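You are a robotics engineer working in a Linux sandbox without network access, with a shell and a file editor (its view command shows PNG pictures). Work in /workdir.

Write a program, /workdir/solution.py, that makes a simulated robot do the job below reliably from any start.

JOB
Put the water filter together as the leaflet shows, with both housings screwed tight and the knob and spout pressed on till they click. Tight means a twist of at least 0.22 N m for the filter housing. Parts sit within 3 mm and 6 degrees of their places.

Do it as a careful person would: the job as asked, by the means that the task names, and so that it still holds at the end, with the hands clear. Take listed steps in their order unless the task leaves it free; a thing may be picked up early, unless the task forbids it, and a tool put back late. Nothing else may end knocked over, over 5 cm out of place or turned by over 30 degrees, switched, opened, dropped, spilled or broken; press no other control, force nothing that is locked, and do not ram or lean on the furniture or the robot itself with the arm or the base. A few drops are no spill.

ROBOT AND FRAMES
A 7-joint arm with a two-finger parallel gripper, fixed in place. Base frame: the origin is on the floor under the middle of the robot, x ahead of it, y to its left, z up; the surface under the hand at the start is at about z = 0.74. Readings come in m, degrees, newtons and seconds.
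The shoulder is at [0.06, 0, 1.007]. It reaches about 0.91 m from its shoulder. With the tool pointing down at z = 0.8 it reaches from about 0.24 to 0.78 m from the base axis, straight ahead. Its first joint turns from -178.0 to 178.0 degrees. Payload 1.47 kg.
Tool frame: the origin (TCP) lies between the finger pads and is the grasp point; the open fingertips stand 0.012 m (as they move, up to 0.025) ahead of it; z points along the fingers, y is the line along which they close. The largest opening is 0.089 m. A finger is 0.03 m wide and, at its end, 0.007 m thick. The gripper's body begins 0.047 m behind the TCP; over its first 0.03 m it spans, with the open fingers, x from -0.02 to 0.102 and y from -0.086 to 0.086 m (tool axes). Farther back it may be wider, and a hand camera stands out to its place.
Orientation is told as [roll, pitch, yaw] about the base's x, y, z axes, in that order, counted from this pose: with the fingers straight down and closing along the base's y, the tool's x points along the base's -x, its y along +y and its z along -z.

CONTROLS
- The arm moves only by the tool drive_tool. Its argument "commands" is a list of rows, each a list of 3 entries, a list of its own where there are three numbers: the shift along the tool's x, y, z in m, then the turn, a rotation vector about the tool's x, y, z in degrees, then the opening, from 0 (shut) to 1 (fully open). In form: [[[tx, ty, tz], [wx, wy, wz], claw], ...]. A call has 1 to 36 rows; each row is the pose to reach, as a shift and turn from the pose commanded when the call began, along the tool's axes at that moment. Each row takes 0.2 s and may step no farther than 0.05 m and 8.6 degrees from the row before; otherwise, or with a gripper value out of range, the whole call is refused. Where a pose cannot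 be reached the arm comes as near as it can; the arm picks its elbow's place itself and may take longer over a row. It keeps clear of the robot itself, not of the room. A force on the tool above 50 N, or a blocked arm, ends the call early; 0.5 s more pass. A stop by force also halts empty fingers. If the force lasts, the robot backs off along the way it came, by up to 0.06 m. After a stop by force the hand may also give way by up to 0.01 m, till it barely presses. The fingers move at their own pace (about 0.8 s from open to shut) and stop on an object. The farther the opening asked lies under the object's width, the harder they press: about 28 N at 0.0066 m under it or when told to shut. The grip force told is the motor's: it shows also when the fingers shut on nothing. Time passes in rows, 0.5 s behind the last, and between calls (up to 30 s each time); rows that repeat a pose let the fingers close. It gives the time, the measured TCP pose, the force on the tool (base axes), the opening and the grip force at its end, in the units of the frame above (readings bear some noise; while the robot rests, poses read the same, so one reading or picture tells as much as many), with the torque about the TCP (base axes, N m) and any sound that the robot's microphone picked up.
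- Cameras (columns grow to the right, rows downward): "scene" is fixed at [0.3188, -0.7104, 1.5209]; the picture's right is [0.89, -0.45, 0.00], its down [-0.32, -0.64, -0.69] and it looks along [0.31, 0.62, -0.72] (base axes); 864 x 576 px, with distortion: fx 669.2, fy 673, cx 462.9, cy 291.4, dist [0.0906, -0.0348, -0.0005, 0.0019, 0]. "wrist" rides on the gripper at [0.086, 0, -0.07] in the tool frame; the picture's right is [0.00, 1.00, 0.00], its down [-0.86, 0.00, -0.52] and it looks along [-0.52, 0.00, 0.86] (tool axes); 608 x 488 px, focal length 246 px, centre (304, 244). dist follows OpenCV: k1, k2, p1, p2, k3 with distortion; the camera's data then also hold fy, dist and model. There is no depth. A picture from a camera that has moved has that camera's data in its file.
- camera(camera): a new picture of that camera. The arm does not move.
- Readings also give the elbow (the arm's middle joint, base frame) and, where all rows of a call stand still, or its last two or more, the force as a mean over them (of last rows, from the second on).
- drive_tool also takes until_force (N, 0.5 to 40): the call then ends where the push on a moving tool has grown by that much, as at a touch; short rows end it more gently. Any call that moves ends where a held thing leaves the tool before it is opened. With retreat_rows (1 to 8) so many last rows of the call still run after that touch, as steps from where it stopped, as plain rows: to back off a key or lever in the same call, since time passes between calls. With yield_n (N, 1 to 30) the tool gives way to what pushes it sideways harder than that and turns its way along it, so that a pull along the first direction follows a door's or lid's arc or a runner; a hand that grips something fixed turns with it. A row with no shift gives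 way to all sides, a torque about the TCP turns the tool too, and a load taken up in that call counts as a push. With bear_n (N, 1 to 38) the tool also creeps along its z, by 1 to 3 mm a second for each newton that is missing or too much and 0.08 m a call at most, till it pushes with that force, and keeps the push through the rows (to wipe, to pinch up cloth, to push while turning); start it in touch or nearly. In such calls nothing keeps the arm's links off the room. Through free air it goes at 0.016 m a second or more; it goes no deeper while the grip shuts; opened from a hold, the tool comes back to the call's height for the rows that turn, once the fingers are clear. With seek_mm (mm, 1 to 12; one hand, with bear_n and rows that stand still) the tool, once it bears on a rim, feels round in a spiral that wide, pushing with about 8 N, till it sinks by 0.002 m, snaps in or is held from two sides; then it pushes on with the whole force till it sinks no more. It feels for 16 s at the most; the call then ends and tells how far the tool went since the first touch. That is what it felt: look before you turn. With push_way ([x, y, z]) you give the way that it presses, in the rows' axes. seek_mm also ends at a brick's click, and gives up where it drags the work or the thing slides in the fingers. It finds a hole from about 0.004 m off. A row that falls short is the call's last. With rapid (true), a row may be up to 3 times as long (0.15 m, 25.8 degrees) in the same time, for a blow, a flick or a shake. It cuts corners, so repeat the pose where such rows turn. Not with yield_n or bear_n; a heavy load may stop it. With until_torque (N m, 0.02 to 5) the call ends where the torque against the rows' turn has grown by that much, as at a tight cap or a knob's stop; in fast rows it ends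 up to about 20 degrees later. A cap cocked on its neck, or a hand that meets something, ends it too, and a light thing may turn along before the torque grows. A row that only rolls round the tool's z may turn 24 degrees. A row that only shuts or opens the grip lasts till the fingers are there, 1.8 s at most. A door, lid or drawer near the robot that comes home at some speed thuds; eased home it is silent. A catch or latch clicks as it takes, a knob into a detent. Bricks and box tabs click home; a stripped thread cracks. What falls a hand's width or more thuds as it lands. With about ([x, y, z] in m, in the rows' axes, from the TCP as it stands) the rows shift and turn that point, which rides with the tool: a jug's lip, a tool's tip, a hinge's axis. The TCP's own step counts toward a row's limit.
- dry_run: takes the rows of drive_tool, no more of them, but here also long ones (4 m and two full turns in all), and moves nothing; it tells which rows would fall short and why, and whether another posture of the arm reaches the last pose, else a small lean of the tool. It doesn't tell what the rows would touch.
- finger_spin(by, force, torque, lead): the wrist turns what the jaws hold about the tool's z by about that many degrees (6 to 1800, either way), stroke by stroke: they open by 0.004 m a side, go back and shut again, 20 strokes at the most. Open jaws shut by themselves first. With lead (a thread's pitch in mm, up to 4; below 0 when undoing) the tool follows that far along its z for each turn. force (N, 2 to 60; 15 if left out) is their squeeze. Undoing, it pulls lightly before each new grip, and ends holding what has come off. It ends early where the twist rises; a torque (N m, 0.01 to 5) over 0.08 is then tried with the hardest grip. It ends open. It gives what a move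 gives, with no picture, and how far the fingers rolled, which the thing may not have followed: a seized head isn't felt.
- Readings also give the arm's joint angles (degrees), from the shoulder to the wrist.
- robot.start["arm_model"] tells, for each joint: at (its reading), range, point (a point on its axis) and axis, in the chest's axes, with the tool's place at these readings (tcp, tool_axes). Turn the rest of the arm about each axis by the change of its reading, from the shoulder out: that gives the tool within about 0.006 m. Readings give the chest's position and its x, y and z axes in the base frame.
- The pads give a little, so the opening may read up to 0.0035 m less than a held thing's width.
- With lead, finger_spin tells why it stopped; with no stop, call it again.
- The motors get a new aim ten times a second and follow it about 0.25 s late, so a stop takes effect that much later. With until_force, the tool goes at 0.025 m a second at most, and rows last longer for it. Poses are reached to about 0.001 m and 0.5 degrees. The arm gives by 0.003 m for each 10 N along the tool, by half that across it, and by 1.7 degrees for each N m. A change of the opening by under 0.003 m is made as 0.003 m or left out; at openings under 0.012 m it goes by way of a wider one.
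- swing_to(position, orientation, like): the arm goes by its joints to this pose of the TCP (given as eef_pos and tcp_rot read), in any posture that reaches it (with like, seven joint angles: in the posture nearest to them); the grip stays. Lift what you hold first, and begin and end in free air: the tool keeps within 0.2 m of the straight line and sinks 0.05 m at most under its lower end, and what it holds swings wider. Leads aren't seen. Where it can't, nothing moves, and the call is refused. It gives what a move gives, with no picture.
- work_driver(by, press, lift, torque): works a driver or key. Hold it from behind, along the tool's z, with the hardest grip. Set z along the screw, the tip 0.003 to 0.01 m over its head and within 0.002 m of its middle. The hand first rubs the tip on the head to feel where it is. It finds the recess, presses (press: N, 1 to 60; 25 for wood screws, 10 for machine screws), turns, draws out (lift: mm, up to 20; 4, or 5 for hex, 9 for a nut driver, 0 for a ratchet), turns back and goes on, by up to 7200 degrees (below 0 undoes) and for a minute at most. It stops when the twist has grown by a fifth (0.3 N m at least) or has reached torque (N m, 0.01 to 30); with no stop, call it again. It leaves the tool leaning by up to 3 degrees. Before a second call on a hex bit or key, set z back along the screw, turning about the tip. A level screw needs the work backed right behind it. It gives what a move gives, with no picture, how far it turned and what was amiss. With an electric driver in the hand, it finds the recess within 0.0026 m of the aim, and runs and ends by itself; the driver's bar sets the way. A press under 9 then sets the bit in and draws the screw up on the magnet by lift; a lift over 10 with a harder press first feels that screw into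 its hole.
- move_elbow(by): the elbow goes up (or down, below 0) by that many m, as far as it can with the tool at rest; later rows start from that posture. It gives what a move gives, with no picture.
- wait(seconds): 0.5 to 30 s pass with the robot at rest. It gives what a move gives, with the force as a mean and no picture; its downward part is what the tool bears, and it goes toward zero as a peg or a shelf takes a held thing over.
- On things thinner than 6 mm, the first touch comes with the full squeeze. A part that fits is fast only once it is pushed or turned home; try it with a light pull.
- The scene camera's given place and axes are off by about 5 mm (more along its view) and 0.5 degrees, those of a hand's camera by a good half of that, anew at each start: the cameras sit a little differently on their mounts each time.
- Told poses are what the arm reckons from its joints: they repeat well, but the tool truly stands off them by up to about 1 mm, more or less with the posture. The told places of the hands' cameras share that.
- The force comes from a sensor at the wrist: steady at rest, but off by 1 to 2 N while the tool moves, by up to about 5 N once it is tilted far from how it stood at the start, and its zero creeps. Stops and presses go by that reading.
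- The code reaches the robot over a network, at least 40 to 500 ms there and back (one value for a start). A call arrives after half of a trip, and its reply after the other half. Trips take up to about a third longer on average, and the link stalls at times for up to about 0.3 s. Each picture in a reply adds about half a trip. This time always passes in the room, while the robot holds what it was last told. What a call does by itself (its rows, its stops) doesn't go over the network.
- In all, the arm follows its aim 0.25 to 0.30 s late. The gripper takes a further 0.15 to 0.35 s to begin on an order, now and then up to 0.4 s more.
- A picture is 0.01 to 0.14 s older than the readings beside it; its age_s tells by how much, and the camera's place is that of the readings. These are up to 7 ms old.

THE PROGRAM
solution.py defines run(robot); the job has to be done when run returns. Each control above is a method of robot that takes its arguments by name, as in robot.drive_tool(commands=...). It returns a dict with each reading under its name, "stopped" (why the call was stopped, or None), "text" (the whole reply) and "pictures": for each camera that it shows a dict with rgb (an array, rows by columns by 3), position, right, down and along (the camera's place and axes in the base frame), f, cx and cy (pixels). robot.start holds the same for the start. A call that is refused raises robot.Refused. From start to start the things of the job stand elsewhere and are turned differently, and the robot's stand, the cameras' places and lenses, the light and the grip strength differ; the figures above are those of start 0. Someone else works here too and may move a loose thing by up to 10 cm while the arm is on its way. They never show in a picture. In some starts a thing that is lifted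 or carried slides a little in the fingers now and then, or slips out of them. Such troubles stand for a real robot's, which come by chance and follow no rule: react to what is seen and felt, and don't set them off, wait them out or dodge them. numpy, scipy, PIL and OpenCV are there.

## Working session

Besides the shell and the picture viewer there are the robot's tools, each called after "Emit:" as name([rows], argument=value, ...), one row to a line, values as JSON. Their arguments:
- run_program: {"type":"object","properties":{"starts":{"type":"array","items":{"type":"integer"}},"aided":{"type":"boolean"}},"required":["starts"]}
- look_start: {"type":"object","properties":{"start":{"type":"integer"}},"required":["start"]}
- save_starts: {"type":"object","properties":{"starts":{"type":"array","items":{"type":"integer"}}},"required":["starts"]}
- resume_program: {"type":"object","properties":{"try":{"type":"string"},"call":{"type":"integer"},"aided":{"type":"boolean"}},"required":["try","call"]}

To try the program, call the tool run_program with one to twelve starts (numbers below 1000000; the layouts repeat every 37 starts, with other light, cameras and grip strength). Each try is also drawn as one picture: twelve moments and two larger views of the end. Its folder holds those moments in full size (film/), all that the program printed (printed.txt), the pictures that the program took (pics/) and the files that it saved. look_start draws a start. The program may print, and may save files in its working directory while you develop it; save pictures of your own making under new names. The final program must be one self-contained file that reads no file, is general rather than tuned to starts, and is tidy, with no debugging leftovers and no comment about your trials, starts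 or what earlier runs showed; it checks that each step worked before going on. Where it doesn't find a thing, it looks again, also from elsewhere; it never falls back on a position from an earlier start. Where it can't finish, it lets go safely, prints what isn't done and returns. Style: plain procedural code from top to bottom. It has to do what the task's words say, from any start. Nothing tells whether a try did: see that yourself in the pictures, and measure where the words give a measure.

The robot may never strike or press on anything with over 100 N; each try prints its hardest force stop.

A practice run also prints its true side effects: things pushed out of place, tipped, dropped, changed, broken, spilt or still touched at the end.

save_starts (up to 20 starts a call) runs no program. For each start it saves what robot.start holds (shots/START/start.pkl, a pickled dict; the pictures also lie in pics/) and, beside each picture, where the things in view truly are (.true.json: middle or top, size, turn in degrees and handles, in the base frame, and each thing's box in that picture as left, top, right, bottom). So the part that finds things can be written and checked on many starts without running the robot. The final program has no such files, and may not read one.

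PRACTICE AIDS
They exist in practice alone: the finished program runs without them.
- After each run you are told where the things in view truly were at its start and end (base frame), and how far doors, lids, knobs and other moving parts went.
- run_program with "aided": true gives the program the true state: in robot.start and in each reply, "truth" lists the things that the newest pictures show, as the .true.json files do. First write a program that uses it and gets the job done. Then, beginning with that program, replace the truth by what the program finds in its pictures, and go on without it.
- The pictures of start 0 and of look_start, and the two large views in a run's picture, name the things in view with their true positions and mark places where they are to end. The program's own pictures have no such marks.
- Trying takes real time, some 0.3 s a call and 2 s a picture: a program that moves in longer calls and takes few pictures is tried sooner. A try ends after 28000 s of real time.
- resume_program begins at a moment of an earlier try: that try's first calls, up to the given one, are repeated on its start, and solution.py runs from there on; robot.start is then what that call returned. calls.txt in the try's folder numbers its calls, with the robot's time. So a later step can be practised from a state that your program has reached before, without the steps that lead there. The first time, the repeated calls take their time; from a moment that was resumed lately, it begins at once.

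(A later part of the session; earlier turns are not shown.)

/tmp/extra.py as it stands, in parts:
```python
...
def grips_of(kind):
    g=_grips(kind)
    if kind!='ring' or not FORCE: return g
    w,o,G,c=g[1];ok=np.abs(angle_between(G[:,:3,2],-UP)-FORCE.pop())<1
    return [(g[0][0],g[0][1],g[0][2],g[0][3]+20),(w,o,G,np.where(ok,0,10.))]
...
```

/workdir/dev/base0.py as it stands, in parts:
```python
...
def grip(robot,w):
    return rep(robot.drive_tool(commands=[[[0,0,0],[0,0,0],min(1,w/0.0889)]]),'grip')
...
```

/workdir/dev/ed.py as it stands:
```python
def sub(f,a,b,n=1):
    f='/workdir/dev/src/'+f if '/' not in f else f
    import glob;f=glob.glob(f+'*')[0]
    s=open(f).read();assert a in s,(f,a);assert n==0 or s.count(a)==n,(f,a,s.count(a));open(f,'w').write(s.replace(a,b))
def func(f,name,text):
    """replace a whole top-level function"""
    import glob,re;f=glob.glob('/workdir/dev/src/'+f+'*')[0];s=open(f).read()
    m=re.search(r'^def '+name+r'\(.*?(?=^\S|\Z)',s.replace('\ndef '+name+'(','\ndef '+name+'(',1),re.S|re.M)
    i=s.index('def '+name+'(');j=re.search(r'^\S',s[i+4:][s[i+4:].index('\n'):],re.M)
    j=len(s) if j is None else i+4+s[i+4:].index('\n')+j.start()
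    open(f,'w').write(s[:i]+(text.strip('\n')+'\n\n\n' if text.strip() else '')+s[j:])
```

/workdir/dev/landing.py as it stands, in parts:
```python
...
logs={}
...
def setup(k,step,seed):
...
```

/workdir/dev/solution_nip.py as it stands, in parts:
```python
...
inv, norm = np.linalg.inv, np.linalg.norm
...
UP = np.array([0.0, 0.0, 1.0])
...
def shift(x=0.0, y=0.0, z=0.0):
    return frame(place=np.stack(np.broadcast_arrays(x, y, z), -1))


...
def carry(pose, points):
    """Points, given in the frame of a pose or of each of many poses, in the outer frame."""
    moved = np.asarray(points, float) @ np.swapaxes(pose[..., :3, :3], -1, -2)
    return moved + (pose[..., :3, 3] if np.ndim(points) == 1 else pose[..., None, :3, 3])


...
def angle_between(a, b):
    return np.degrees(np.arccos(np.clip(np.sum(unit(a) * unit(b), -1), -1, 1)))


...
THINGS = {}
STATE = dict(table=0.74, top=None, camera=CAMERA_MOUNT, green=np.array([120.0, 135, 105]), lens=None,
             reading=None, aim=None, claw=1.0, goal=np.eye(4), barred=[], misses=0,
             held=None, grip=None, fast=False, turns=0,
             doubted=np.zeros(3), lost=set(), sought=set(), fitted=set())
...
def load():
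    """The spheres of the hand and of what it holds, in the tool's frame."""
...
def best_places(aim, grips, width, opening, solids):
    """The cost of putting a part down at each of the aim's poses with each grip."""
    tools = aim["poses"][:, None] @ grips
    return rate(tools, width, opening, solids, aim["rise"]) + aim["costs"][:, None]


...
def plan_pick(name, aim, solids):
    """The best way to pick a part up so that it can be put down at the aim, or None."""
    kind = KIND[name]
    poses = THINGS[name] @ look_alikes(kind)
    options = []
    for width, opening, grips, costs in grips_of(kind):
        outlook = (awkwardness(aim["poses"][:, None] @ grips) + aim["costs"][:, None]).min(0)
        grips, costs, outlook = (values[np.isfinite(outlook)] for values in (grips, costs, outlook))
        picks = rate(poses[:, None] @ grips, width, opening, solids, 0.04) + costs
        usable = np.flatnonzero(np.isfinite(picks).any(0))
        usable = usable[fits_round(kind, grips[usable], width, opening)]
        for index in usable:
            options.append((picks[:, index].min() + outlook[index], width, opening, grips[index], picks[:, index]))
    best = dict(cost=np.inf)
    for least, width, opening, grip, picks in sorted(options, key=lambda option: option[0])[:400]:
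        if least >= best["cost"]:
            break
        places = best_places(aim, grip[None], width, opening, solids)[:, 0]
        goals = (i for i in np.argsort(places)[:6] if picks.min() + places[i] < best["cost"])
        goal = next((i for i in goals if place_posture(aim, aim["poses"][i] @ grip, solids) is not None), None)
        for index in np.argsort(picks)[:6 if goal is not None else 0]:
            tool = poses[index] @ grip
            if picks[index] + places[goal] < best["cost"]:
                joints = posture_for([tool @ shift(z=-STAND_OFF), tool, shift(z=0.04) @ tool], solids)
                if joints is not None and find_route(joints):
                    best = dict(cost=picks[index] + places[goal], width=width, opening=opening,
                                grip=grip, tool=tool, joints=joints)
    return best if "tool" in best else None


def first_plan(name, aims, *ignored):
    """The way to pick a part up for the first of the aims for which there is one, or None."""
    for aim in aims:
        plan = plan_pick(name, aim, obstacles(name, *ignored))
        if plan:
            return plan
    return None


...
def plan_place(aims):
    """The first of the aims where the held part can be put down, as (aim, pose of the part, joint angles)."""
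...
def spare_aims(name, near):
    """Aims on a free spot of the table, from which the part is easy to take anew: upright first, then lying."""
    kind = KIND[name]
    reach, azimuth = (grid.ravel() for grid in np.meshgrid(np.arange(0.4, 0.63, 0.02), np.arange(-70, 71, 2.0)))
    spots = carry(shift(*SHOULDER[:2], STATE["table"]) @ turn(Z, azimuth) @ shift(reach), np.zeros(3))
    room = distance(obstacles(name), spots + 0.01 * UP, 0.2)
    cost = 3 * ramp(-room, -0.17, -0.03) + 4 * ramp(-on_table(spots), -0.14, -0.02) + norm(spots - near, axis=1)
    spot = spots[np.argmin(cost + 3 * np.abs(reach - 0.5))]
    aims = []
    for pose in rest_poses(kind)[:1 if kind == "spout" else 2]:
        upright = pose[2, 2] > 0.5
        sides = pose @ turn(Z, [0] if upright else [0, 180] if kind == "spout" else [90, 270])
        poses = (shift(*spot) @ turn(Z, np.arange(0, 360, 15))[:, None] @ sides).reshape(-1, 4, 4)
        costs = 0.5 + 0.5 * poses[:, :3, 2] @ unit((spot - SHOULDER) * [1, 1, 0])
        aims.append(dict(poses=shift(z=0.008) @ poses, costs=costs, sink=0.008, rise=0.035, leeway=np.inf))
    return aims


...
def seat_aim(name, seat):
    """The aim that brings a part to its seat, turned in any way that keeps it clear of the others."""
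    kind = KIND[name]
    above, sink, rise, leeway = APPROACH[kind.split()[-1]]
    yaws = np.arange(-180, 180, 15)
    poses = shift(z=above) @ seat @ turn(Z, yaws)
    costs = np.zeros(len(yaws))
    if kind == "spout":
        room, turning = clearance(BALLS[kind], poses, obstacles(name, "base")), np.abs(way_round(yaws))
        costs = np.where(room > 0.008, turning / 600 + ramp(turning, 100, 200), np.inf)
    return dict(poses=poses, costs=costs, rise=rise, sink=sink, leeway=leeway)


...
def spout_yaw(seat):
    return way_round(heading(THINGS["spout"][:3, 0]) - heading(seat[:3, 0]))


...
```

View /tmp/m.png

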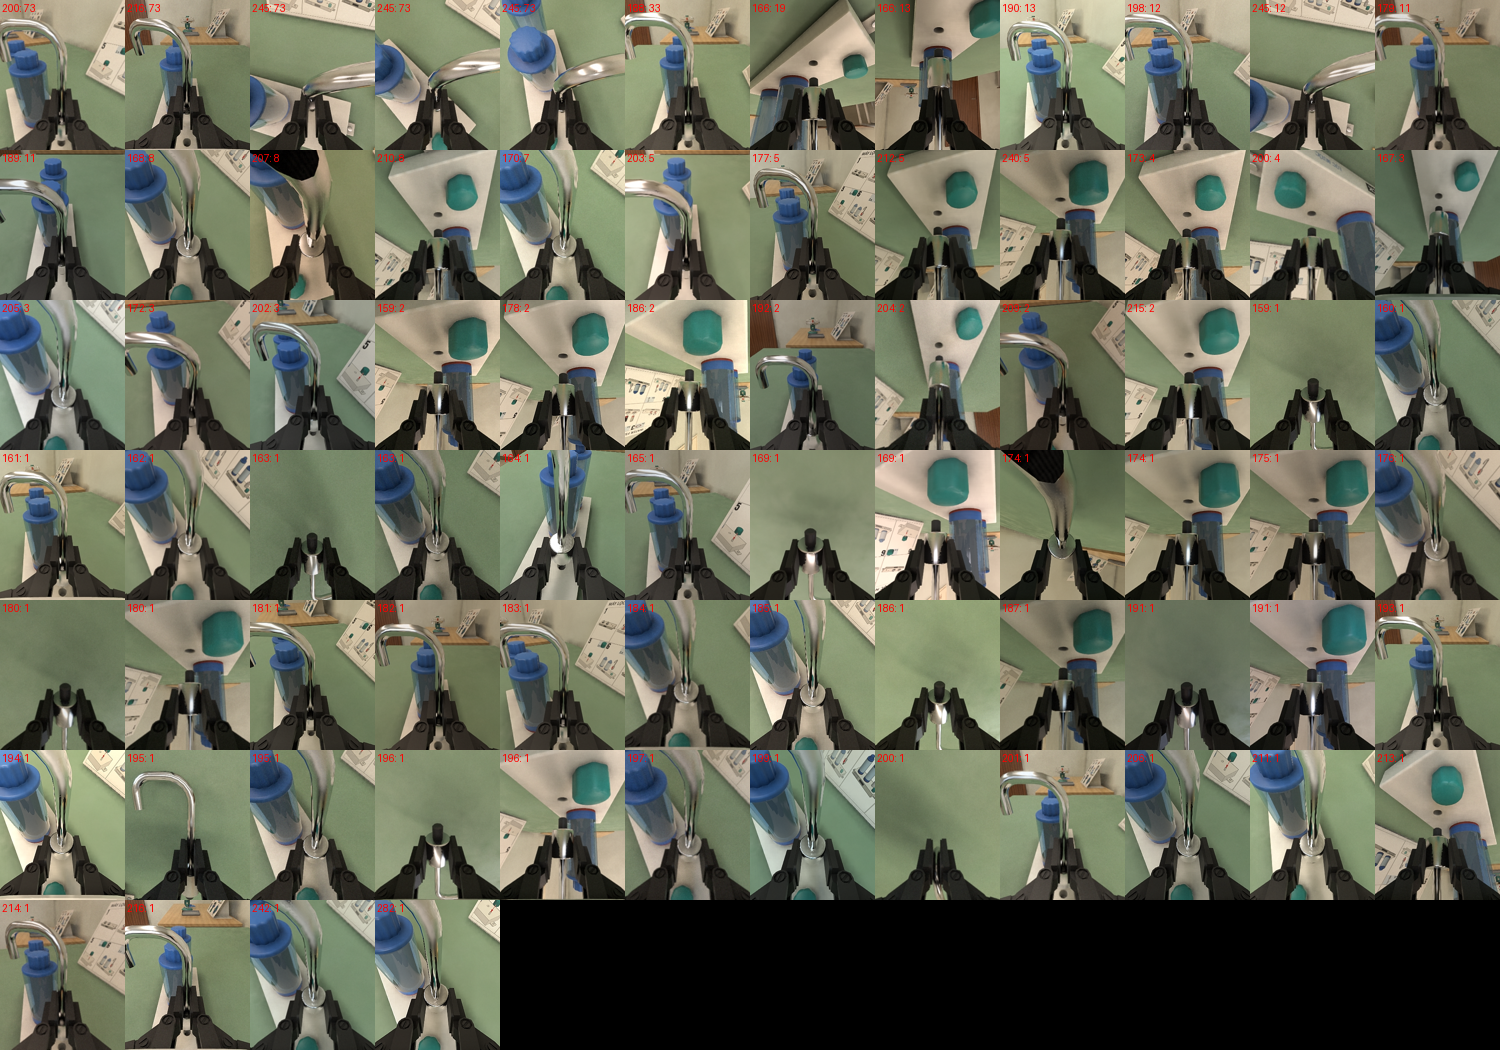

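```bash
cd /workdir; python3 - <<'EOF'
exec(open('dev/ed.py').read())
sub('i_','''    """The aim that brings a part to its seat, turned in any way that keeps it clear of the others."""
''','''    """The aim that brings a part to its seat, turned in any way that keeps it clear of the others.

    The spout has to be held by its body for that: held by its thin tube, it swivels in the fingers.
    """
''')
sub('i_','''    return dict(poses=poses, costs=costs, rise=rise, sink=sink, leeway=leeway)
''','''    return dict(poses=poses, costs=costs, rise=rise, sink=sink, leeway=leeway, narrowest=0.02 * (kind == "spout"))
''')
sub('g_','''        aims.append(dict(poses=shift(z=0.008) @ poses, costs=costs, sink=0.008, rise=0.035, leeway=np.inf))
''','''        aims.append(dict(poses=shift(z=0.008) @ poses, costs=costs, sink=0.008, rise=0.035, leeway=np.inf, narrowest=0))
''')
sub('g_','''    for width, opening, grips, costs in grips_of(kind):
''','''    for width, opening, grips, costs in [group for group in grips_of(kind) if group[0] > aim["narrowest"]]:
''')
sub('g_','''    for aim in aims:
        costs = best_places(aim, grip[None], *STATE["grip"], solids)[:, 0]
''','''    for aim in [aim for aim in aims if STATE["grip"][0] > aim["narrowest"]]:
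        costs = best_places(aim, grip[None], *STATE["grip"], solids)[:, 0]
''')
EOF
cat dev/src/[a-y]_*.py | awk 'length>120'
cat > /tmp/t113.py <<'EOF'
import sys;A=sys.argv[1:];sys.argv=sys.argv[:1]
exec(open('/workdir/dev/landing.py').read())
for k in sorted(logs)[int(A[0])::2]:
    L=pickle.load(open(logs[k],'rb'));l=next(l for l in L if (l.get('ctx') or ('',))[0]=='inspect');sp=l['things']['spout'].copy()
    name,seat=setup(k,7,0);THINGS['spout']=sp;out=[]
    for stage in range(4):
        aims=[seat_aim(name,seat)]+spare_aims(name,carry(THINGS['base'],(-0.2,0,0)))
        p=first_plan(name,aims)
        if not p: out.append('none');break
        keep=dict(STATE['reading']);STATE['held']=(name,inv(p['grip']));STATE['grip']=(p['width'],p['opening']);del THINGS[name]
        STATE['reading']=dict(keep,width=p['width']);STATE['reading']['joint angles']=np.degrees(p['joints'])
        try: aim,pose,j=plan_place(aims)
        except Setback: out.append('noplace');break
        STATE['held']=None;STATE['reading']=keep;THINGS[name]=shift(z=-aim['sink'])@pose
        foot=inv(p['grip'])[:3,3]
        out.append(f"[{p['cost']:.2f} w{p['width']*1e3:.0f}/{p['opening']*1e3:.0f} lean {angle_between(p['grip'][:3,2],-UP):.0f} tcp {np.round(p['grip'][:3,3]*1e3)} pick {angle_between(p['tool'][:3,2],-UP):.0f} put {angle_between((pose@p['grip'])[:3,2],-UP):.0f}"+(f" yaw {spout_yaw(seat):.0f}]" if aim['leeway']<9 else ' spare]'))
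        if aim['leeway']<9: break
    _print(k,*out,flush=True)
EOF
export OMP_NUM_THREADS=1 OPENBLAS_NUM_THREADS=1; python3 /tmp/t113.py 0 > /tmp/o0.txt 2>&1 & python3 /tmp/t113.py 1 > /tmp/o1.txt 2>&1; wait; sort -n /tmp/o0.txt /tmp/o1.txt | sed 's/  */ /g'
```

```text
0 [2.35 w28/44 lean 60 tcp [ 0. 20. 45.] pick 34 put 60 yaw -30]
1 [0.74 w28/44 lean 90 tcp [ 0. 18. 24.] pick 5 put 4 spare] [2.13 w28/44 lean 60 tcp [ 0. 20. 45.] pick 34 put 60 yaw -30]
2 [2.40 w28/44 lean 60 tcp [ 0. 20. 45.] pick 33 put 60 yaw -30]
3 [1.24 w9/25 lean 90 tcp [ 0. 18. 75.] pick 6 put 4 spare] [2.13 w28/44 lean 50 tcp [ 0. 19. 49.] pick 44 put 50 yaw -15]
4 [0.85 w9/25 lean 90 tcp [ 0. 18. 84.] pick 4 put 4 spare] [2.14 w28/44 lean 50 tcp [ 0. 19. 49.] pick 44 put 50 yaw -15]
5 [2.31 w28/44 lean 60 tcp [ 0. 20. 45.] pick 34 put 60 yaw -30]
6 [0.73 w28/44 lean 90 tcp [ 0. 18. 24.] pick 4 put 4 spare] [2.12 w28/44 lean 60 tcp [ 0. 20. 45.] pick 34 put 60 yaw -30]
7 [2.43 w28/44 lean 60 tcp [ 0. 20. 45.] pick 32 put 60 yaw -30]
8 [3.44 w28/44 lean 90 tcp [ 0. 18. 53.] pick 6 put 90 yaw 0]
9 [2.52 w28/44 lean 60 tcp [ 0. 20. 45.] pick 34 put 60 yaw -30]
10 [1.28 w9/25 lean 100 tcp [ 0. 17. 69.] pick 6 put 6 spare] [2.12 w28/44 lean 60 tcp [ 0. 20. 45.] pick 34 put 60 yaw -30]
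11 [0.57 w28/44 lean 90 tcp [ 0. 18. 31.] pick 5 put 4 spare] [2.11 w28/44 lean 50 tcp [ 0. 19. 49.] pick 44 put 50 yaw -15]
12 [2.27 w28/44 lean 60 tcp [ 0. 20. 45.] pick 34 put 60 yaw -30]
13 [3.45 w28/44 lean 90 tcp [ 0. 18. 53.] pick 6 put 90 yaw 0]
14 [2.06 w28/44 lean 60 tcp [ 0. 20. 45.] pick 34 put 60 yaw -30]
15 [1.26 w28/44 lean 90 tcp [-5. 17. 24.] pick 12 put 15 spare] [2.13 w28/44 lean 60 tcp [ 0. 20. 45.] pick 34 put 60 yaw -30]
16 [3.74 w28/44 lean 90 tcp [ 0. 18. 53.] pick 5 put 90 yaw 0]
17 [2.42 w28/44 lean 60 tcp [ 0. 20. 45.] pick 31 put 60 yaw -30]
18 [2.56 w28/44 lean 50 tcp [ 5. 19. 49.] pick 44 put 50 yaw -15]
19 [2.26 w28/44 lean 40 tcp [ 0. 18. 52.] pick 53 put 40 yaw -15]
20 none
21 [1.89 w9/16 lean 90 tcp [ 0. 18. 72.] pick 7 put 4 spare] [2.13 w28/44 lean 60 tcp [ 0. 20. 45.] pick 34 put 60 yaw -30]
22 [2.35 w28/44 lean 60 tcp [ 0. 20. 45.] pick 34 put 60 yaw -30]
23 [2.10 w28/44 lean 60 tcp [ 0. 20. 45.] pick 34 put 60 yaw -30]
24 [0.87 w9/25 lean 90 tcp [ 0. 18. 72.] pick 5 put 4 spare] [2.12 w28/44 lean 50 tcp [ 0. 19. 49.] pick 44 put 50 yaw -15]
25 [2.18 w28/44 lean 30 tcp [ 0. 17. 48.] pick 64 put 30 yaw -15]
26 [0.83 w28/44 lean 90 tcp [ 0. 18. 37.] pick 5 put 4 spare] [2.11 w28/44 lean 50 tcp [ 0. 19. 49.] pick 44 put 50 yaw -15]
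27 [1.95 w28/44 lean 30 tcp [ 0. 17. 48.] pick 64 put 30 yaw -15]
28 [2.12 w28/44 lean 30 tcp [ 0. 17. 48.] pick 64 put 30 yaw -15]
29 [1.16 w9/25 lean 90 tcp [-5. 17. 72.] pick 7 put 15 spare] [2.12 w28/44 lean 50 tcp [ 0. 19. 49.] pick 44 put 50 yaw -15]
30 [2.43 w28/44 lean 40 tcp [ 0. 18. 52.] pick 53 put 40 yaw -15]
31 [3.10 w28/44 lean 70 tcp [-5. 19. 42.] pick 25 put 70 yaw 0]
32 [0.74 w28/44 lean 90 tcp [ 0. 18. 24.] pick 5 put 4 spare] [2.12 w28/44 lean 50 tcp [ 0. 19. 49.] pick 44 put 50 yaw -15]
33 [1.16 w9/25 lean 90 tcp [ 0. 18. 97.] pick 9 put 4 spare] [2.11 w28/44 lean 60 tcp [ 0. 20. 45.] pick 34 put 60 yaw -30]
34 [3.55 w28/44 lean 90 tcp [ 0. 18. 53.] pick 5 put 90 yaw 0]
35 [0.57 w28/44 lean 90 tcp [ 0. 18. 37.] pick 5 put 4 spare] [2.14 w28/44 lean 60 tcp [ 0. 20. 45.] pick 34 put 60 yaw -30]
36 [2.16 w28/44 lean 60 tcp [ 0. 20. 45.] pick 34 put 60 yaw -30]
```

```bash
cd /workdir; ls; ls dev dev/src; cat dev/src/[a-y]_*.py > /tmp/new.py; diff dev/solution_nip.py /tmp/new.py; diff solution.py dev/solution_nip.py && echo same; wc /tmp/new.py
```

```text
dev
pics
runs
shots
solution.py
start0
dev:
base0.py
build.sh
drops.py
ed.py
ex1.py
ex2.py
ex3.py
ex4.py
ex5.py
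ex6.py
kin.py
landing.py
lib.py
meas.py
mk.py
mont.py
probe177.py
show.py
solution_48of48.py
solution_final_candidate.py
solution_nip.py
solution_quarter_turns.py
src
sum.py
t_close.py
t_coarse.py
t_hold.py
t_slide.py
tr.sh
z_debug.py

dev/src:
a_geometry.py
b_things.py
c_vision.py
d_fit.py
e_motion.py
f_survey.py
g_plan.py
h_handle.py
i_job.py
1335c1335
<     for width, opening, grips, costs in grips_of(kind):
---
>     for width, opening, grips, costs in [group for group in grips_of(kind) if group[0] > aim["narrowest"]]:
1420c1420
<     for aim in aims:
---
>     for aim in [aim for aim in aims if STATE["grip"][0] > aim["narrowest"]]:
1444c1444
<         aims.append(dict(poses=shift(z=0.008) @ poses, costs=costs, sink=0.008, rise=0.035, leeway=np.inf))
---
>         aims.append(dict(poses=shift(z=0.008) @ poses, costs=costs, sink=0.008, rise=0.035, leeway=np.inf, narrowest=0))
1676c1676,1679
<     """The aim that brings a part to its seat, turned in any way that keeps it clear of the others."""
---
>     """The aim that brings a part to its seat, turned in any way that keeps it clear of the others.
> 
>     The spout has to be held by its body for that: held by its thin tube, it swivels in the fingers.
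>     """
1685c1688
<     return dict(poses=poses, costs=costs, rise=rise, sink=sink, leeway=leeway)
---
>     return dict(poses=poses, costs=costs, rise=rise, sink=sink, leeway=leeway, narrowest=0.02 * (kind == "spout"))
same
 1895 12064 92909 /tmp/new.py
```

```bash
cd /workdir; cat dev/src/[a-y]_*.py > solution.py; python -c "import ast;ast.parse(open('solution.py').read())"; awk 'length>120' solution.py | wc -l; cp solution.py dev/solution_bodygrip.py
```

```text
0
```

Emit:
run_program(starts=[225,226,230,235,238,243,246,251,253,255,256,279])

```text
start 225: the program ran to its end; ended at 1054 s after 542 calls; force stops 0; side effects: none; picture: runs/074_start225/film.png
truly, at the start (base frame, m): sealing ring middle [0.54, -0.145, 0.754], turned -90.0 degrees; white filter cartridge middle [0.452, 0.28, 0.787], turned 52.0 degrees; sealing ring middle [0.54, -0.235, 0.754], turned -90.0 degrees; black filter cartridge middle [0.74, 0.474, 0.787], turned 136.0 degrees; filter housing middle [0.473, 0.118, 0.768], turned -157.0 degrees; filter housing middle [0.674, 0.311, 0.768], turned -90.0 degrees; spout middle [0.666, 0.111, 0.751], turned 108.0 degrees; tap knob middle [0.677, -0.036, 0.751], turned 14.0 degrees
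truly, at the end (base frame, m): sealing ring middle [0.591, 0.192, 0.77], turned -88.0 degrees; white filter cartridge middle [0.59, 0.193, 0.83], turned 57.0 degrees; sealing ring middle [0.59, 0.104, 0.77], turned -105.0 degrees; black filter cartridge middle [0.59, 0.104, 0.83], turned 136.0 degrees; filter housing middle [0.59, 0.192, 0.839], turned 119.0 degrees; filter housing middle [0.59, 0.104, 0.839], turned -76.0 degrees; spout middle [0.587, 0.034, 0.831], turned -91.0 degrees; tap knob middle [0.572, -0.01, 0.779], turned 13.0 degrees
the filter is put together

start 226: the program ran to its end; ended at 1134 s after 584 calls; force stops 0; side effects: none; picture: runs/074_start226/film.png
truly, at the start (base frame, m): sealing ring middle [0.541, -0.103, 0.754], turned -86.0 degrees; white filter cartridge middle [0.521, 0.537, 0.787], turned 0.0 degrees; sealing ring middle [0.539, -0.189, 0.754], turned -92.0 degrees; black filter cartridge middle [0.671, 0.38, 0.787], turned -77.0 degrees; filter housing middle [0.462, 0.329, 0.768], turned 162.0 degrees; filter housing middle [0.766, 0.121, 0.768], turned 172.0 degrees; spout middle [0.524, 0.134, 0.752], turned -129.0 degrees; tap knob middle [0.678, -0.231, 0.751], turned 18.0 degrees
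truly, at the end (base frame, m): sealing ring middle [0.59, 0.243, 0.77], turned -83.0 degrees; white filter cartridge middle [0.59, 0.243, 0.83], turned 0.0 degrees; sealing ring middle [0.589, 0.154, 0.77], turned -98.0 degrees; black filter cartridge middle [0.59, 0.154, 0.83], turned -76.0 degrees; filter housing middle [0.59, 0.242, 0.839], turned 106.0 degrees; filter housing middle [0.59, 0.154, 0.839], turned -73.0 degrees; spout middle [0.587, 0.084, 0.831], turned -90.0 degrees; tap knob middle [0.572, 0.04, 0.779], turned 19.0 degrees
the filter is put together

start 230: the program ran to its end; ended at 1029 s after 485 calls; force stops 0; side effects: none; picture: runs/074_start230/film.png
truly, at the start (base frame, m): sealing ring middle [0.541, -0.15, 0.754], turned -89.0 degrees; white filter cartridge middle [0.555, 0.324, 0.787], turned 87.0 degrees; sealing ring middle [0.541, -0.229, 0.754], turned -89.0 degrees; black filter cartridge middle [0.521, 0.225, 0.787], turned -164.0 degrees; filter housing middle [0.678, 0.481, 0.768], turned 60.0 degrees; filter housing middle [0.683, 0.226, 0.768], turned -87.0 degrees; spout middle [0.701, 0.054, 0.751], turned 66.0 degrees; tap knob middle [0.612, -0.114, 0.751], turned 172.0 degrees
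truly, at the end (base frame, m): sealing ring middle [0.59, 0.193, 0.77], turned -88.0 degrees; white filter cartridge middle [0.59, 0.192, 0.83], turned 87.0 degrees; sealing ring middle [0.59, 0.104, 0.77], turned -100.0 degrees; black filter cartridge middle [0.59, 0.105, 0.83], turned -159.0 degrees; filter housing middle [0.59, 0.104, 0.839], turned -77.0 degrees; filter housing middle [0.59, 0.192, 0.839], turned 130.0 degrees; spout middle [0.587, 0.034, 0.831], turned -89.0 degrees; tap knob middle [0.572, -0.01, 0.779], turned 167.0 degrees
the filter is put together

start 235: the program ran to its end; ended at 1073 s after 492 calls; force stops 0; side effects: none; picture: runs/074_start235/film.png
truly, at the start (base frame, m): sealing ring middle [0.538, -0.206, 0.754], turned -89.0 degrees; white filter cartridge middle [0.477, -0.045, 0.787], turned 101.0 degrees; sealing ring middle [0.543, -0.279, 0.754], turned -92.0 degrees; black filter cartridge middle [0.563, 0.269, 0.787], turned -33.0 degrees; filter housing middle [0.819, 0.325, 0.768], turned -71.0 degrees; filter housing middle [0.7, 0.121, 0.768], turned -105.0 degrees; spout middle [0.73, -0.041, 0.751], turned 72.0 degrees; tap knob middle [0.426, -0.295, 0.751], turned 18.0 degrees
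truly, at the end (base frame, m): sealing ring middle [0.59, 0.142, 0.77], turned -83.0 degrees; white filter cartridge middle [0.59, 0.142, 0.83], turned 101.0 degrees; sealing ring middle [0.59, 0.054, 0.77], turned -98.0 degrees; black filter cartridge middle [0.591, 0.054, 0.83], turned -34.0 degrees; filter housing middle [0.59, 0.054, 0.839], turned -105.0 degrees; filter housing middle [0.59, 0.142, 0.839], turned 129.0 degrees; spout middle [0.587, -0.016, 0.831], turned -90.0 degrees; tap knob middle [0.572, -0.06, 0.779], turned 12.0 degrees
the filter is put together

start 238: the program ran to its end; ended at 977 s after 488 calls; force stops 0; side effects: none; picture: runs/074_start238/film.png
truly, at the start (base frame, m): sealing ring middle [0.54, -0.145, 0.754], turned -90.0 degrees; white filter cartridge middle [0.558, 0.475, 0.787], turned -90.0 degrees; sealing ring middle [0.541, -0.232, 0.754], turned -86.0 degrees; black filter cartridge middle [0.532, 0.557, 0.787], turned -85.0 degrees; filter housing middle [0.508, 0.191, 0.768], turned -142.0 degrees; filter housing middle [0.426, 0.4, 0.768], turned -25.0 degrees; spout middle [0.766, 0.114, 0.751], turned -37.0 degrees; tap knob middle [0.733, -0.05, 0.751], turned -98.0 degrees
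truly, at the end (base frame, m): sealing ring middle [0.59, 0.192, 0.77], turned -89.0 degrees; white filter cartridge middle [0.59, 0.191, 0.83], turned -85.0 degrees; sealing ring middle [0.59, 0.104, 0.77], turned -95.0 degrees; black filter cartridge middle [0.591, 0.104, 0.83], turned -90.0 degrees; filter housing middle [0.59, 0.192, 0.839], turned 153.0 degrees; filter housing middle [0.59, 0.104, 0.839], turned -102.0 degrees; spout middle [0.587, 0.034, 0.831], turned -90.0 degrees; tap knob middle [0.572, -0.01, 0.779], turned -99.0 degrees
the filter is put together

start 243: the program ran to its end; ended at 1118 s after 555 calls; force stops 0; side effects: none; picture: runs/074_start243/film.png
truly, at the start (base frame, m): sealing ring middle [0.539, -0.387, 0.754], turned -88.0 degrees; white filter cartridge middle [0.521, -0.172, 0.787], turned 178.0 degrees; sealing ring middle [0.496, -0.495, 0.755], turned -69.0 degrees; black filter cartridge middle [0.705, -0.058, 0.787], turned 94.0 degrees; filter housing middle [0.716, 0.112, 0.768], turned -142.0 degrees; filter housing middle [0.588, 0.232, 0.768], turned 103.0 degrees; spout middle [0.457, -0.533, 0.751], turned 103.0 degrees; tap knob middle [0.448, -0.36, 0.751], turned 9.0 degrees
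truly, at the end (base frame, m): sealing ring middle [0.59, -0.058, 0.77], turned -75.0 degrees; white filter cartridge middle [0.591, -0.058, 0.83], turned -178.0 degrees; sealing ring middle [0.59, -0.145, 0.77], turned -73.0 degrees; black filter cartridge middle [0.59, -0.146, 0.83], turned 79.0 degrees; filter housing middle [0.59, -0.058, 0.839], turned 99.0 degrees; filter housing middle [0.59, -0.146, 0.839], turned -166.0 degrees; spout middle [0.587, -0.216, 0.831], turned -90.0 degrees; tap knob middle [0.572, -0.26, 0.779], turned 4.0 degrees
the filter is put together

start 246: the program ran to its end; ended at 1087 s after 530 calls; force stops 0; side effects: none; picture: runs/074_start246/film.png
truly, at the start (base frame, m): sealing ring middle [0.54, -0.195, 0.754], turned -90.0 degrees; white filter cartridge middle [0.512, 0.331, 0.787], turned -112.0 degrees; sealing ring middle [0.54, -0.285, 0.754], turned -90.0 degrees; black filter cartridge middle [0.645, 0.236, 0.787], turned 175.0 degrees; filter housing middle [0.463, 0.414, 0.768], turned 42.0 degrees; filter housing middle [0.706, 0.095, 0.768], turned -16.0 degrees; spout middle [0.638, -0.183, 0.751], turned -105.0 degrees; tap knob middle [0.783, 0.109, 0.751], turned 135.0 degrees
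truly, at the end (base frame, m): sealing ring middle [0.59, 0.142, 0.77], turned -99.0 degrees; white filter cartridge middle [0.59, 0.143, 0.83], turned -107.0 degrees; sealing ring middle [0.59, 0.055, 0.77], turned -71.0 degrees; black filter cartridge middle [0.59, 0.054, 0.83], turned -175.0 degrees; filter housing middle [0.59, 0.054, 0.839], turned -86.0 degrees; filter housing middle [0.59, 0.142, 0.839], turned 175.0 degrees; spout middle [0.587, -0.016, 0.831], turned -90.0 degrees; tap knob middle [0.572, -0.06, 0.779], turned 140.0 degrees
the filter is put together

start 251: the program ran to its end; ended at 1202 s after 553 calls; force stops 0; side effects: none; picture: runs/074_start251/film.png
truly, at the start (base frame, m): sealing ring middle [0.541, -0.198, 0.754], turned -87.0 degrees; white filter cartridge middle [0.693, 0.144, 0.787], turned 131.0 degrees; sealing ring middle [0.54, -0.285, 0.754], turned -90.0 degrees; black filter cartridge middle [0.494, 0.126, 0.787], turned 56.0 degrees; filter housing middle [0.494, 0.276, 0.768], turned 133.0 degrees; filter housing middle [0.643, 0.341, 0.768], turned -63.0 degrees; spout middle [0.657, 0.008, 0.75], turned 153.0 degrees; tap knob middle [0.514, -0.066, 0.751], turned -160.0 degrees
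truly, at the end (base frame, m): sealing ring middle [0.59, 0.142, 0.77], turned -82.0 degrees; white filter cartridge middle [0.59, 0.142, 0.83], turned 136.0 degrees; sealing ring middle [0.59, 0.054, 0.77], turned -94.0 degrees; black filter cartridge middle [0.589, 0.055, 0.83], turned 61.0 degrees; filter housing middle [0.59, 0.142, 0.839], turned 135.0 degrees; filter housing middle [0.59, 0.054, 0.839], turned -88.0 degrees; spout middle [0.587, -0.016, 0.831], turned -89.0 degrees; tap knob middle [0.572, -0.06, 0.779], turned -163.0 degrees
the filter is put together

start 253: the program ran to its end; ended at 1266 s after 520 calls; force stops 0; side effects: none; picture: runs/074_start253/film.png
truly, at the start (base frame, m): sealing ring middle [0.54, -0.145, 0.754], turned -90.0 degrees; white filter cartridge middle [0.508, 0.131, 0.787], turned 123.0 degrees; sealing ring middle [0.54, -0.235, 0.754], turned -90.0 degrees; black filter cartridge middle [0.581, 0.51, 0.787], turned -96.0 degrees; filter housing middle [0.432, 0.234, 0.768], turned 150.0 degrees; filter housing middle [0.689, 0.206, 0.768], turned -80.0 degrees; spout middle [0.758, -0.029, 0.751], turned -24.0 degrees; tap knob middle [0.683, -0.197, 0.751], turned 85.0 degrees
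truly, at the end (base frame, m): sealing ring middle [0.59, 0.192, 0.77], turned -84.0 degrees; white filter cartridge middle [0.591, 0.192, 0.83], turned 118.0 degrees; sealing ring middle [0.59, 0.105, 0.77], turned -70.0 degrees; black filter cartridge middle [0.591, 0.104, 0.83], turned -91.0 degrees; filter housing middle [0.59, 0.104, 0.839], turned -92.0 degrees; filter housing middle [0.59, 0.192, 0.839], turned 134.0 degrees; spout middle [0.587, 0.034, 0.831], turned -90.0 degrees; tap knob middle [0.572, -0.01, 0.779], turned 90.0 degrees
the filter is put together

start 255: the program ran to its end; ended at 1099 s after 550 calls; force stops 0; side effects: none; picture: runs/074_start255/film.png
truly, at the start (base frame, m): sealing ring middle [0.32, -0.516, 0.754], turned -134.0 degrees; white filter cartridge middle [0.711, -0.447, 0.787], turned 9.0 degrees; sealing ring middle [0.251, -0.583, 0.754], turned -135.0 degrees; black filter cartridge middle [0.441, -0.14, 0.787], turned -22.0 degrees; filter housing middle [0.505, -0.278, 0.768], turned 171.0 degrees; filter housing middle [0.743, -0.276, 0.768], turned 70.0 degrees; spout middle [0.581, -0.423, 0.75], turned 96.0 degrees; tap knob middle [0.497, -0.707, 0.751], turned -136.0 degrees
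truly, at the end (base frame, m): sealing ring middle [0.588, -0.317, 0.77], turned -137.0 degrees; white filter cartridge middle [0.589, -0.317, 0.83], turned 9.0 degrees; sealing ring middle [0.526, -0.379, 0.77], turned -144.0 degrees; black filter cartridge middle [0.527, -0.379, 0.83], turned -17.0 degrees; filter housing middle [0.588, -0.317, 0.839], turned 105.0 degrees; filter housing middle [0.526, -0.379, 0.839], turned -162.0 degrees; spout middle [0.474, -0.426, 0.831], turned -135.0 degrees; tap knob middle [0.433, -0.447, 0.779], turned -136.0 degrees
the filter is put together

start 256: the program ran to its end; ended at 1129 s after 605 calls; force stops 0; side effects: none; picture: runs/074_start256/film.png
truly, at the start (base frame, m): sealing ring middle [0.54, -0.106, 0.754], turned -90.0 degrees; white filter cartridge middle [0.565, 0.504, 0.787], turned 67.0 degrees; sealing ring middle [0.54, -0.185, 0.754], turned -90.0 degrees; black filter cartridge middle [0.621, 0.433, 0.787], turned 149.0 degrees; filter housing middle [0.44, 0.465, 0.768], turned 150.0 degrees; filter housing middle [0.736, 0.447, 0.768], turned 85.0 degrees; spout middle [0.714, 0.002, 0.751], turned 24.0 degrees; tap knob middle [0.405, 0.144, 0.751], turned 75.0 degrees
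truly, at the end (base frame, m): sealing ring middle [0.59, 0.242, 0.77], turned -100.0 degrees; white filter cartridge middle [0.591, 0.242, 0.83], turned 69.0 degrees; sealing ring middle [0.59, 0.154, 0.77], turned -90.0 degrees; black filter cartridge middle [0.59, 0.154, 0.83], turned 150.0 degrees; filter housing middle [0.59, 0.154, 0.839], turned 6.0 degrees; filter housing middle [0.59, 0.242, 0.839], turned 129.0 degrees; spout middle [0.587, 0.084, 0.831], turned -90.0 degrees; tap knob middle [0.572, 0.04, 0.779], turned 120.0 degrees
trying again: stopped in row 12: the held thing left the tool; the commanded pose is now the measured one
the filter is put together

start 279: the program ran to its end; ended at 1309 s after 665 calls; force stops 0; side effects: none; picture: runs/074_start279/film.png
truly, at the start (base frame, m): sealing ring middle [0.315, -0.591, 0.754], turned -135.0 degrees; white filter cartridge middle [0.373, -0.365, 0.787], turned -68.0 degrees; sealing ring middle [0.251, -0.654, 0.754], turned -135.0 degrees; black filter cartridge middle [0.637, -0.267, 0.787], turned 155.0 degrees; filter housing middle [0.487, -0.278, 0.768], turned 32.0 degrees; filter housing middle [0.717, -0.48, 0.768], turned -155.0 degrees; spout middle [0.639, -0.417, 0.751], turned 35.0 degrees; tap knob middle [0.136, -0.539, 0.751], turned 10.0 degrees
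truly, at the end (base frame, m): sealing ring middle [0.588, -0.388, 0.77], turned -145.0 degrees; white filter cartridge middle [0.589, -0.388, 0.83], turned -63.0 degrees; sealing ring middle [0.526, -0.449, 0.77], turned -132.0 degrees; black filter cartridge middle [0.527, -0.45, 0.83], turned 160.0 degrees; filter housing middle [0.588, -0.388, 0.839], turned 64.0 degrees; filter housing middle [0.526, -0.45, 0.839], turned -117.0 degrees; spout middle [0.474, -0.497, 0.831], turned -135.0 degrees; tap knob middle [0.433, -0.518, 0.779], turned 15.0 degrees
trying again: the fingers missed the second ring
the filter is put together
```

View /workdir/runs/074_start256/film.png

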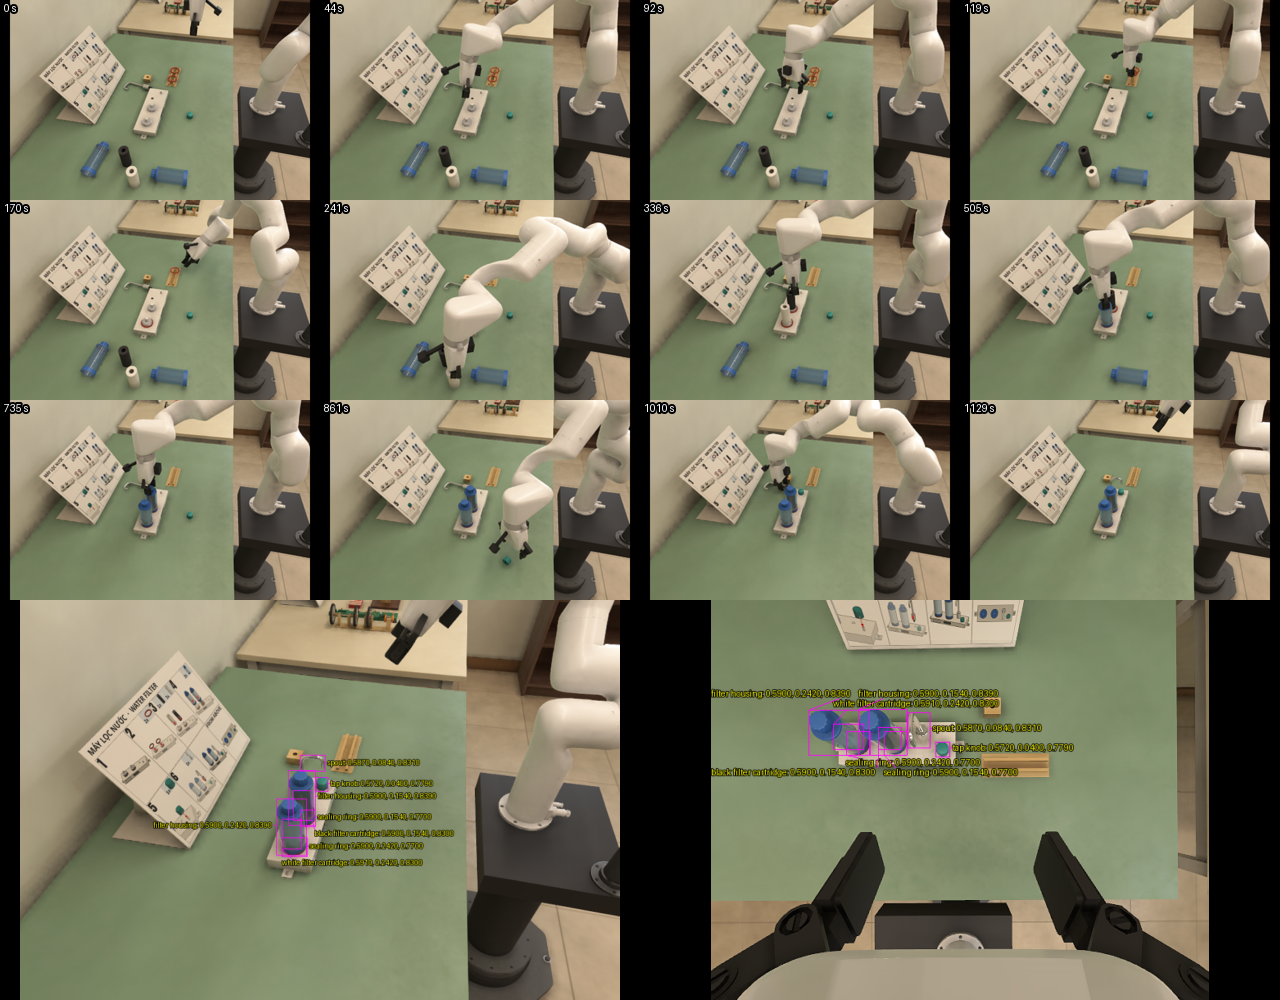

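```bash
cd /workdir; ls runs/074_start256; grep -n -i "torque\|tight" solution.py | head -30; grep -i -c "" runs/074_start256/calls.txt; grep -i "torque\|twist" runs/074_start256/calls.txt | head -20 | cut -c1-300
```

```text
calls.txt
film
film.png
pics
printed.txt
solution.py
161:    """How far the tool gives way (shift, turn) under a force and a torque at the TCP."""
825:def tight_legs(route, spheres, solids, room=(0.012, 0.028), height=0.11):
832:    tight = np.zeros(len(path), bool)
835:        tight |= value < np.minimum(np.minimum(first + slope * run, last + slope * (run[-1] - run)), enough)
836:    return np.unique(legs[tight])
840:    return not len(tight_legs(route, spheres, solids))
915:            tight = tight_legs(route, spheres, solids, (0.035, 0.035), 0.045)
916:            if not len(tight):
919:            wanted[np.union1d(tight, tight + 1), 2] += 0.016
944:    if len(tight_legs(steps, load(), obstacles(), (0.004, 0.004), 0.0)):
1020:    """Lets the arm come to rest in free air; gives the force and torque that it reads there."""
1647:TIGHT = 0.3
1738:    """Turns a housing by its top till the twist rises; one that got tight too early is loosened instead.
1740:    A housing that is down but not tight may have dropped past its thread: it is lifted and set on again.
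1756:                reply = note(robot.finger_spin(by=540, force=15, torque=TIGHT, lead=3))
1757:                STATE["fast"] = "torque asked for" in (reply["stopped"] or "")
605
```

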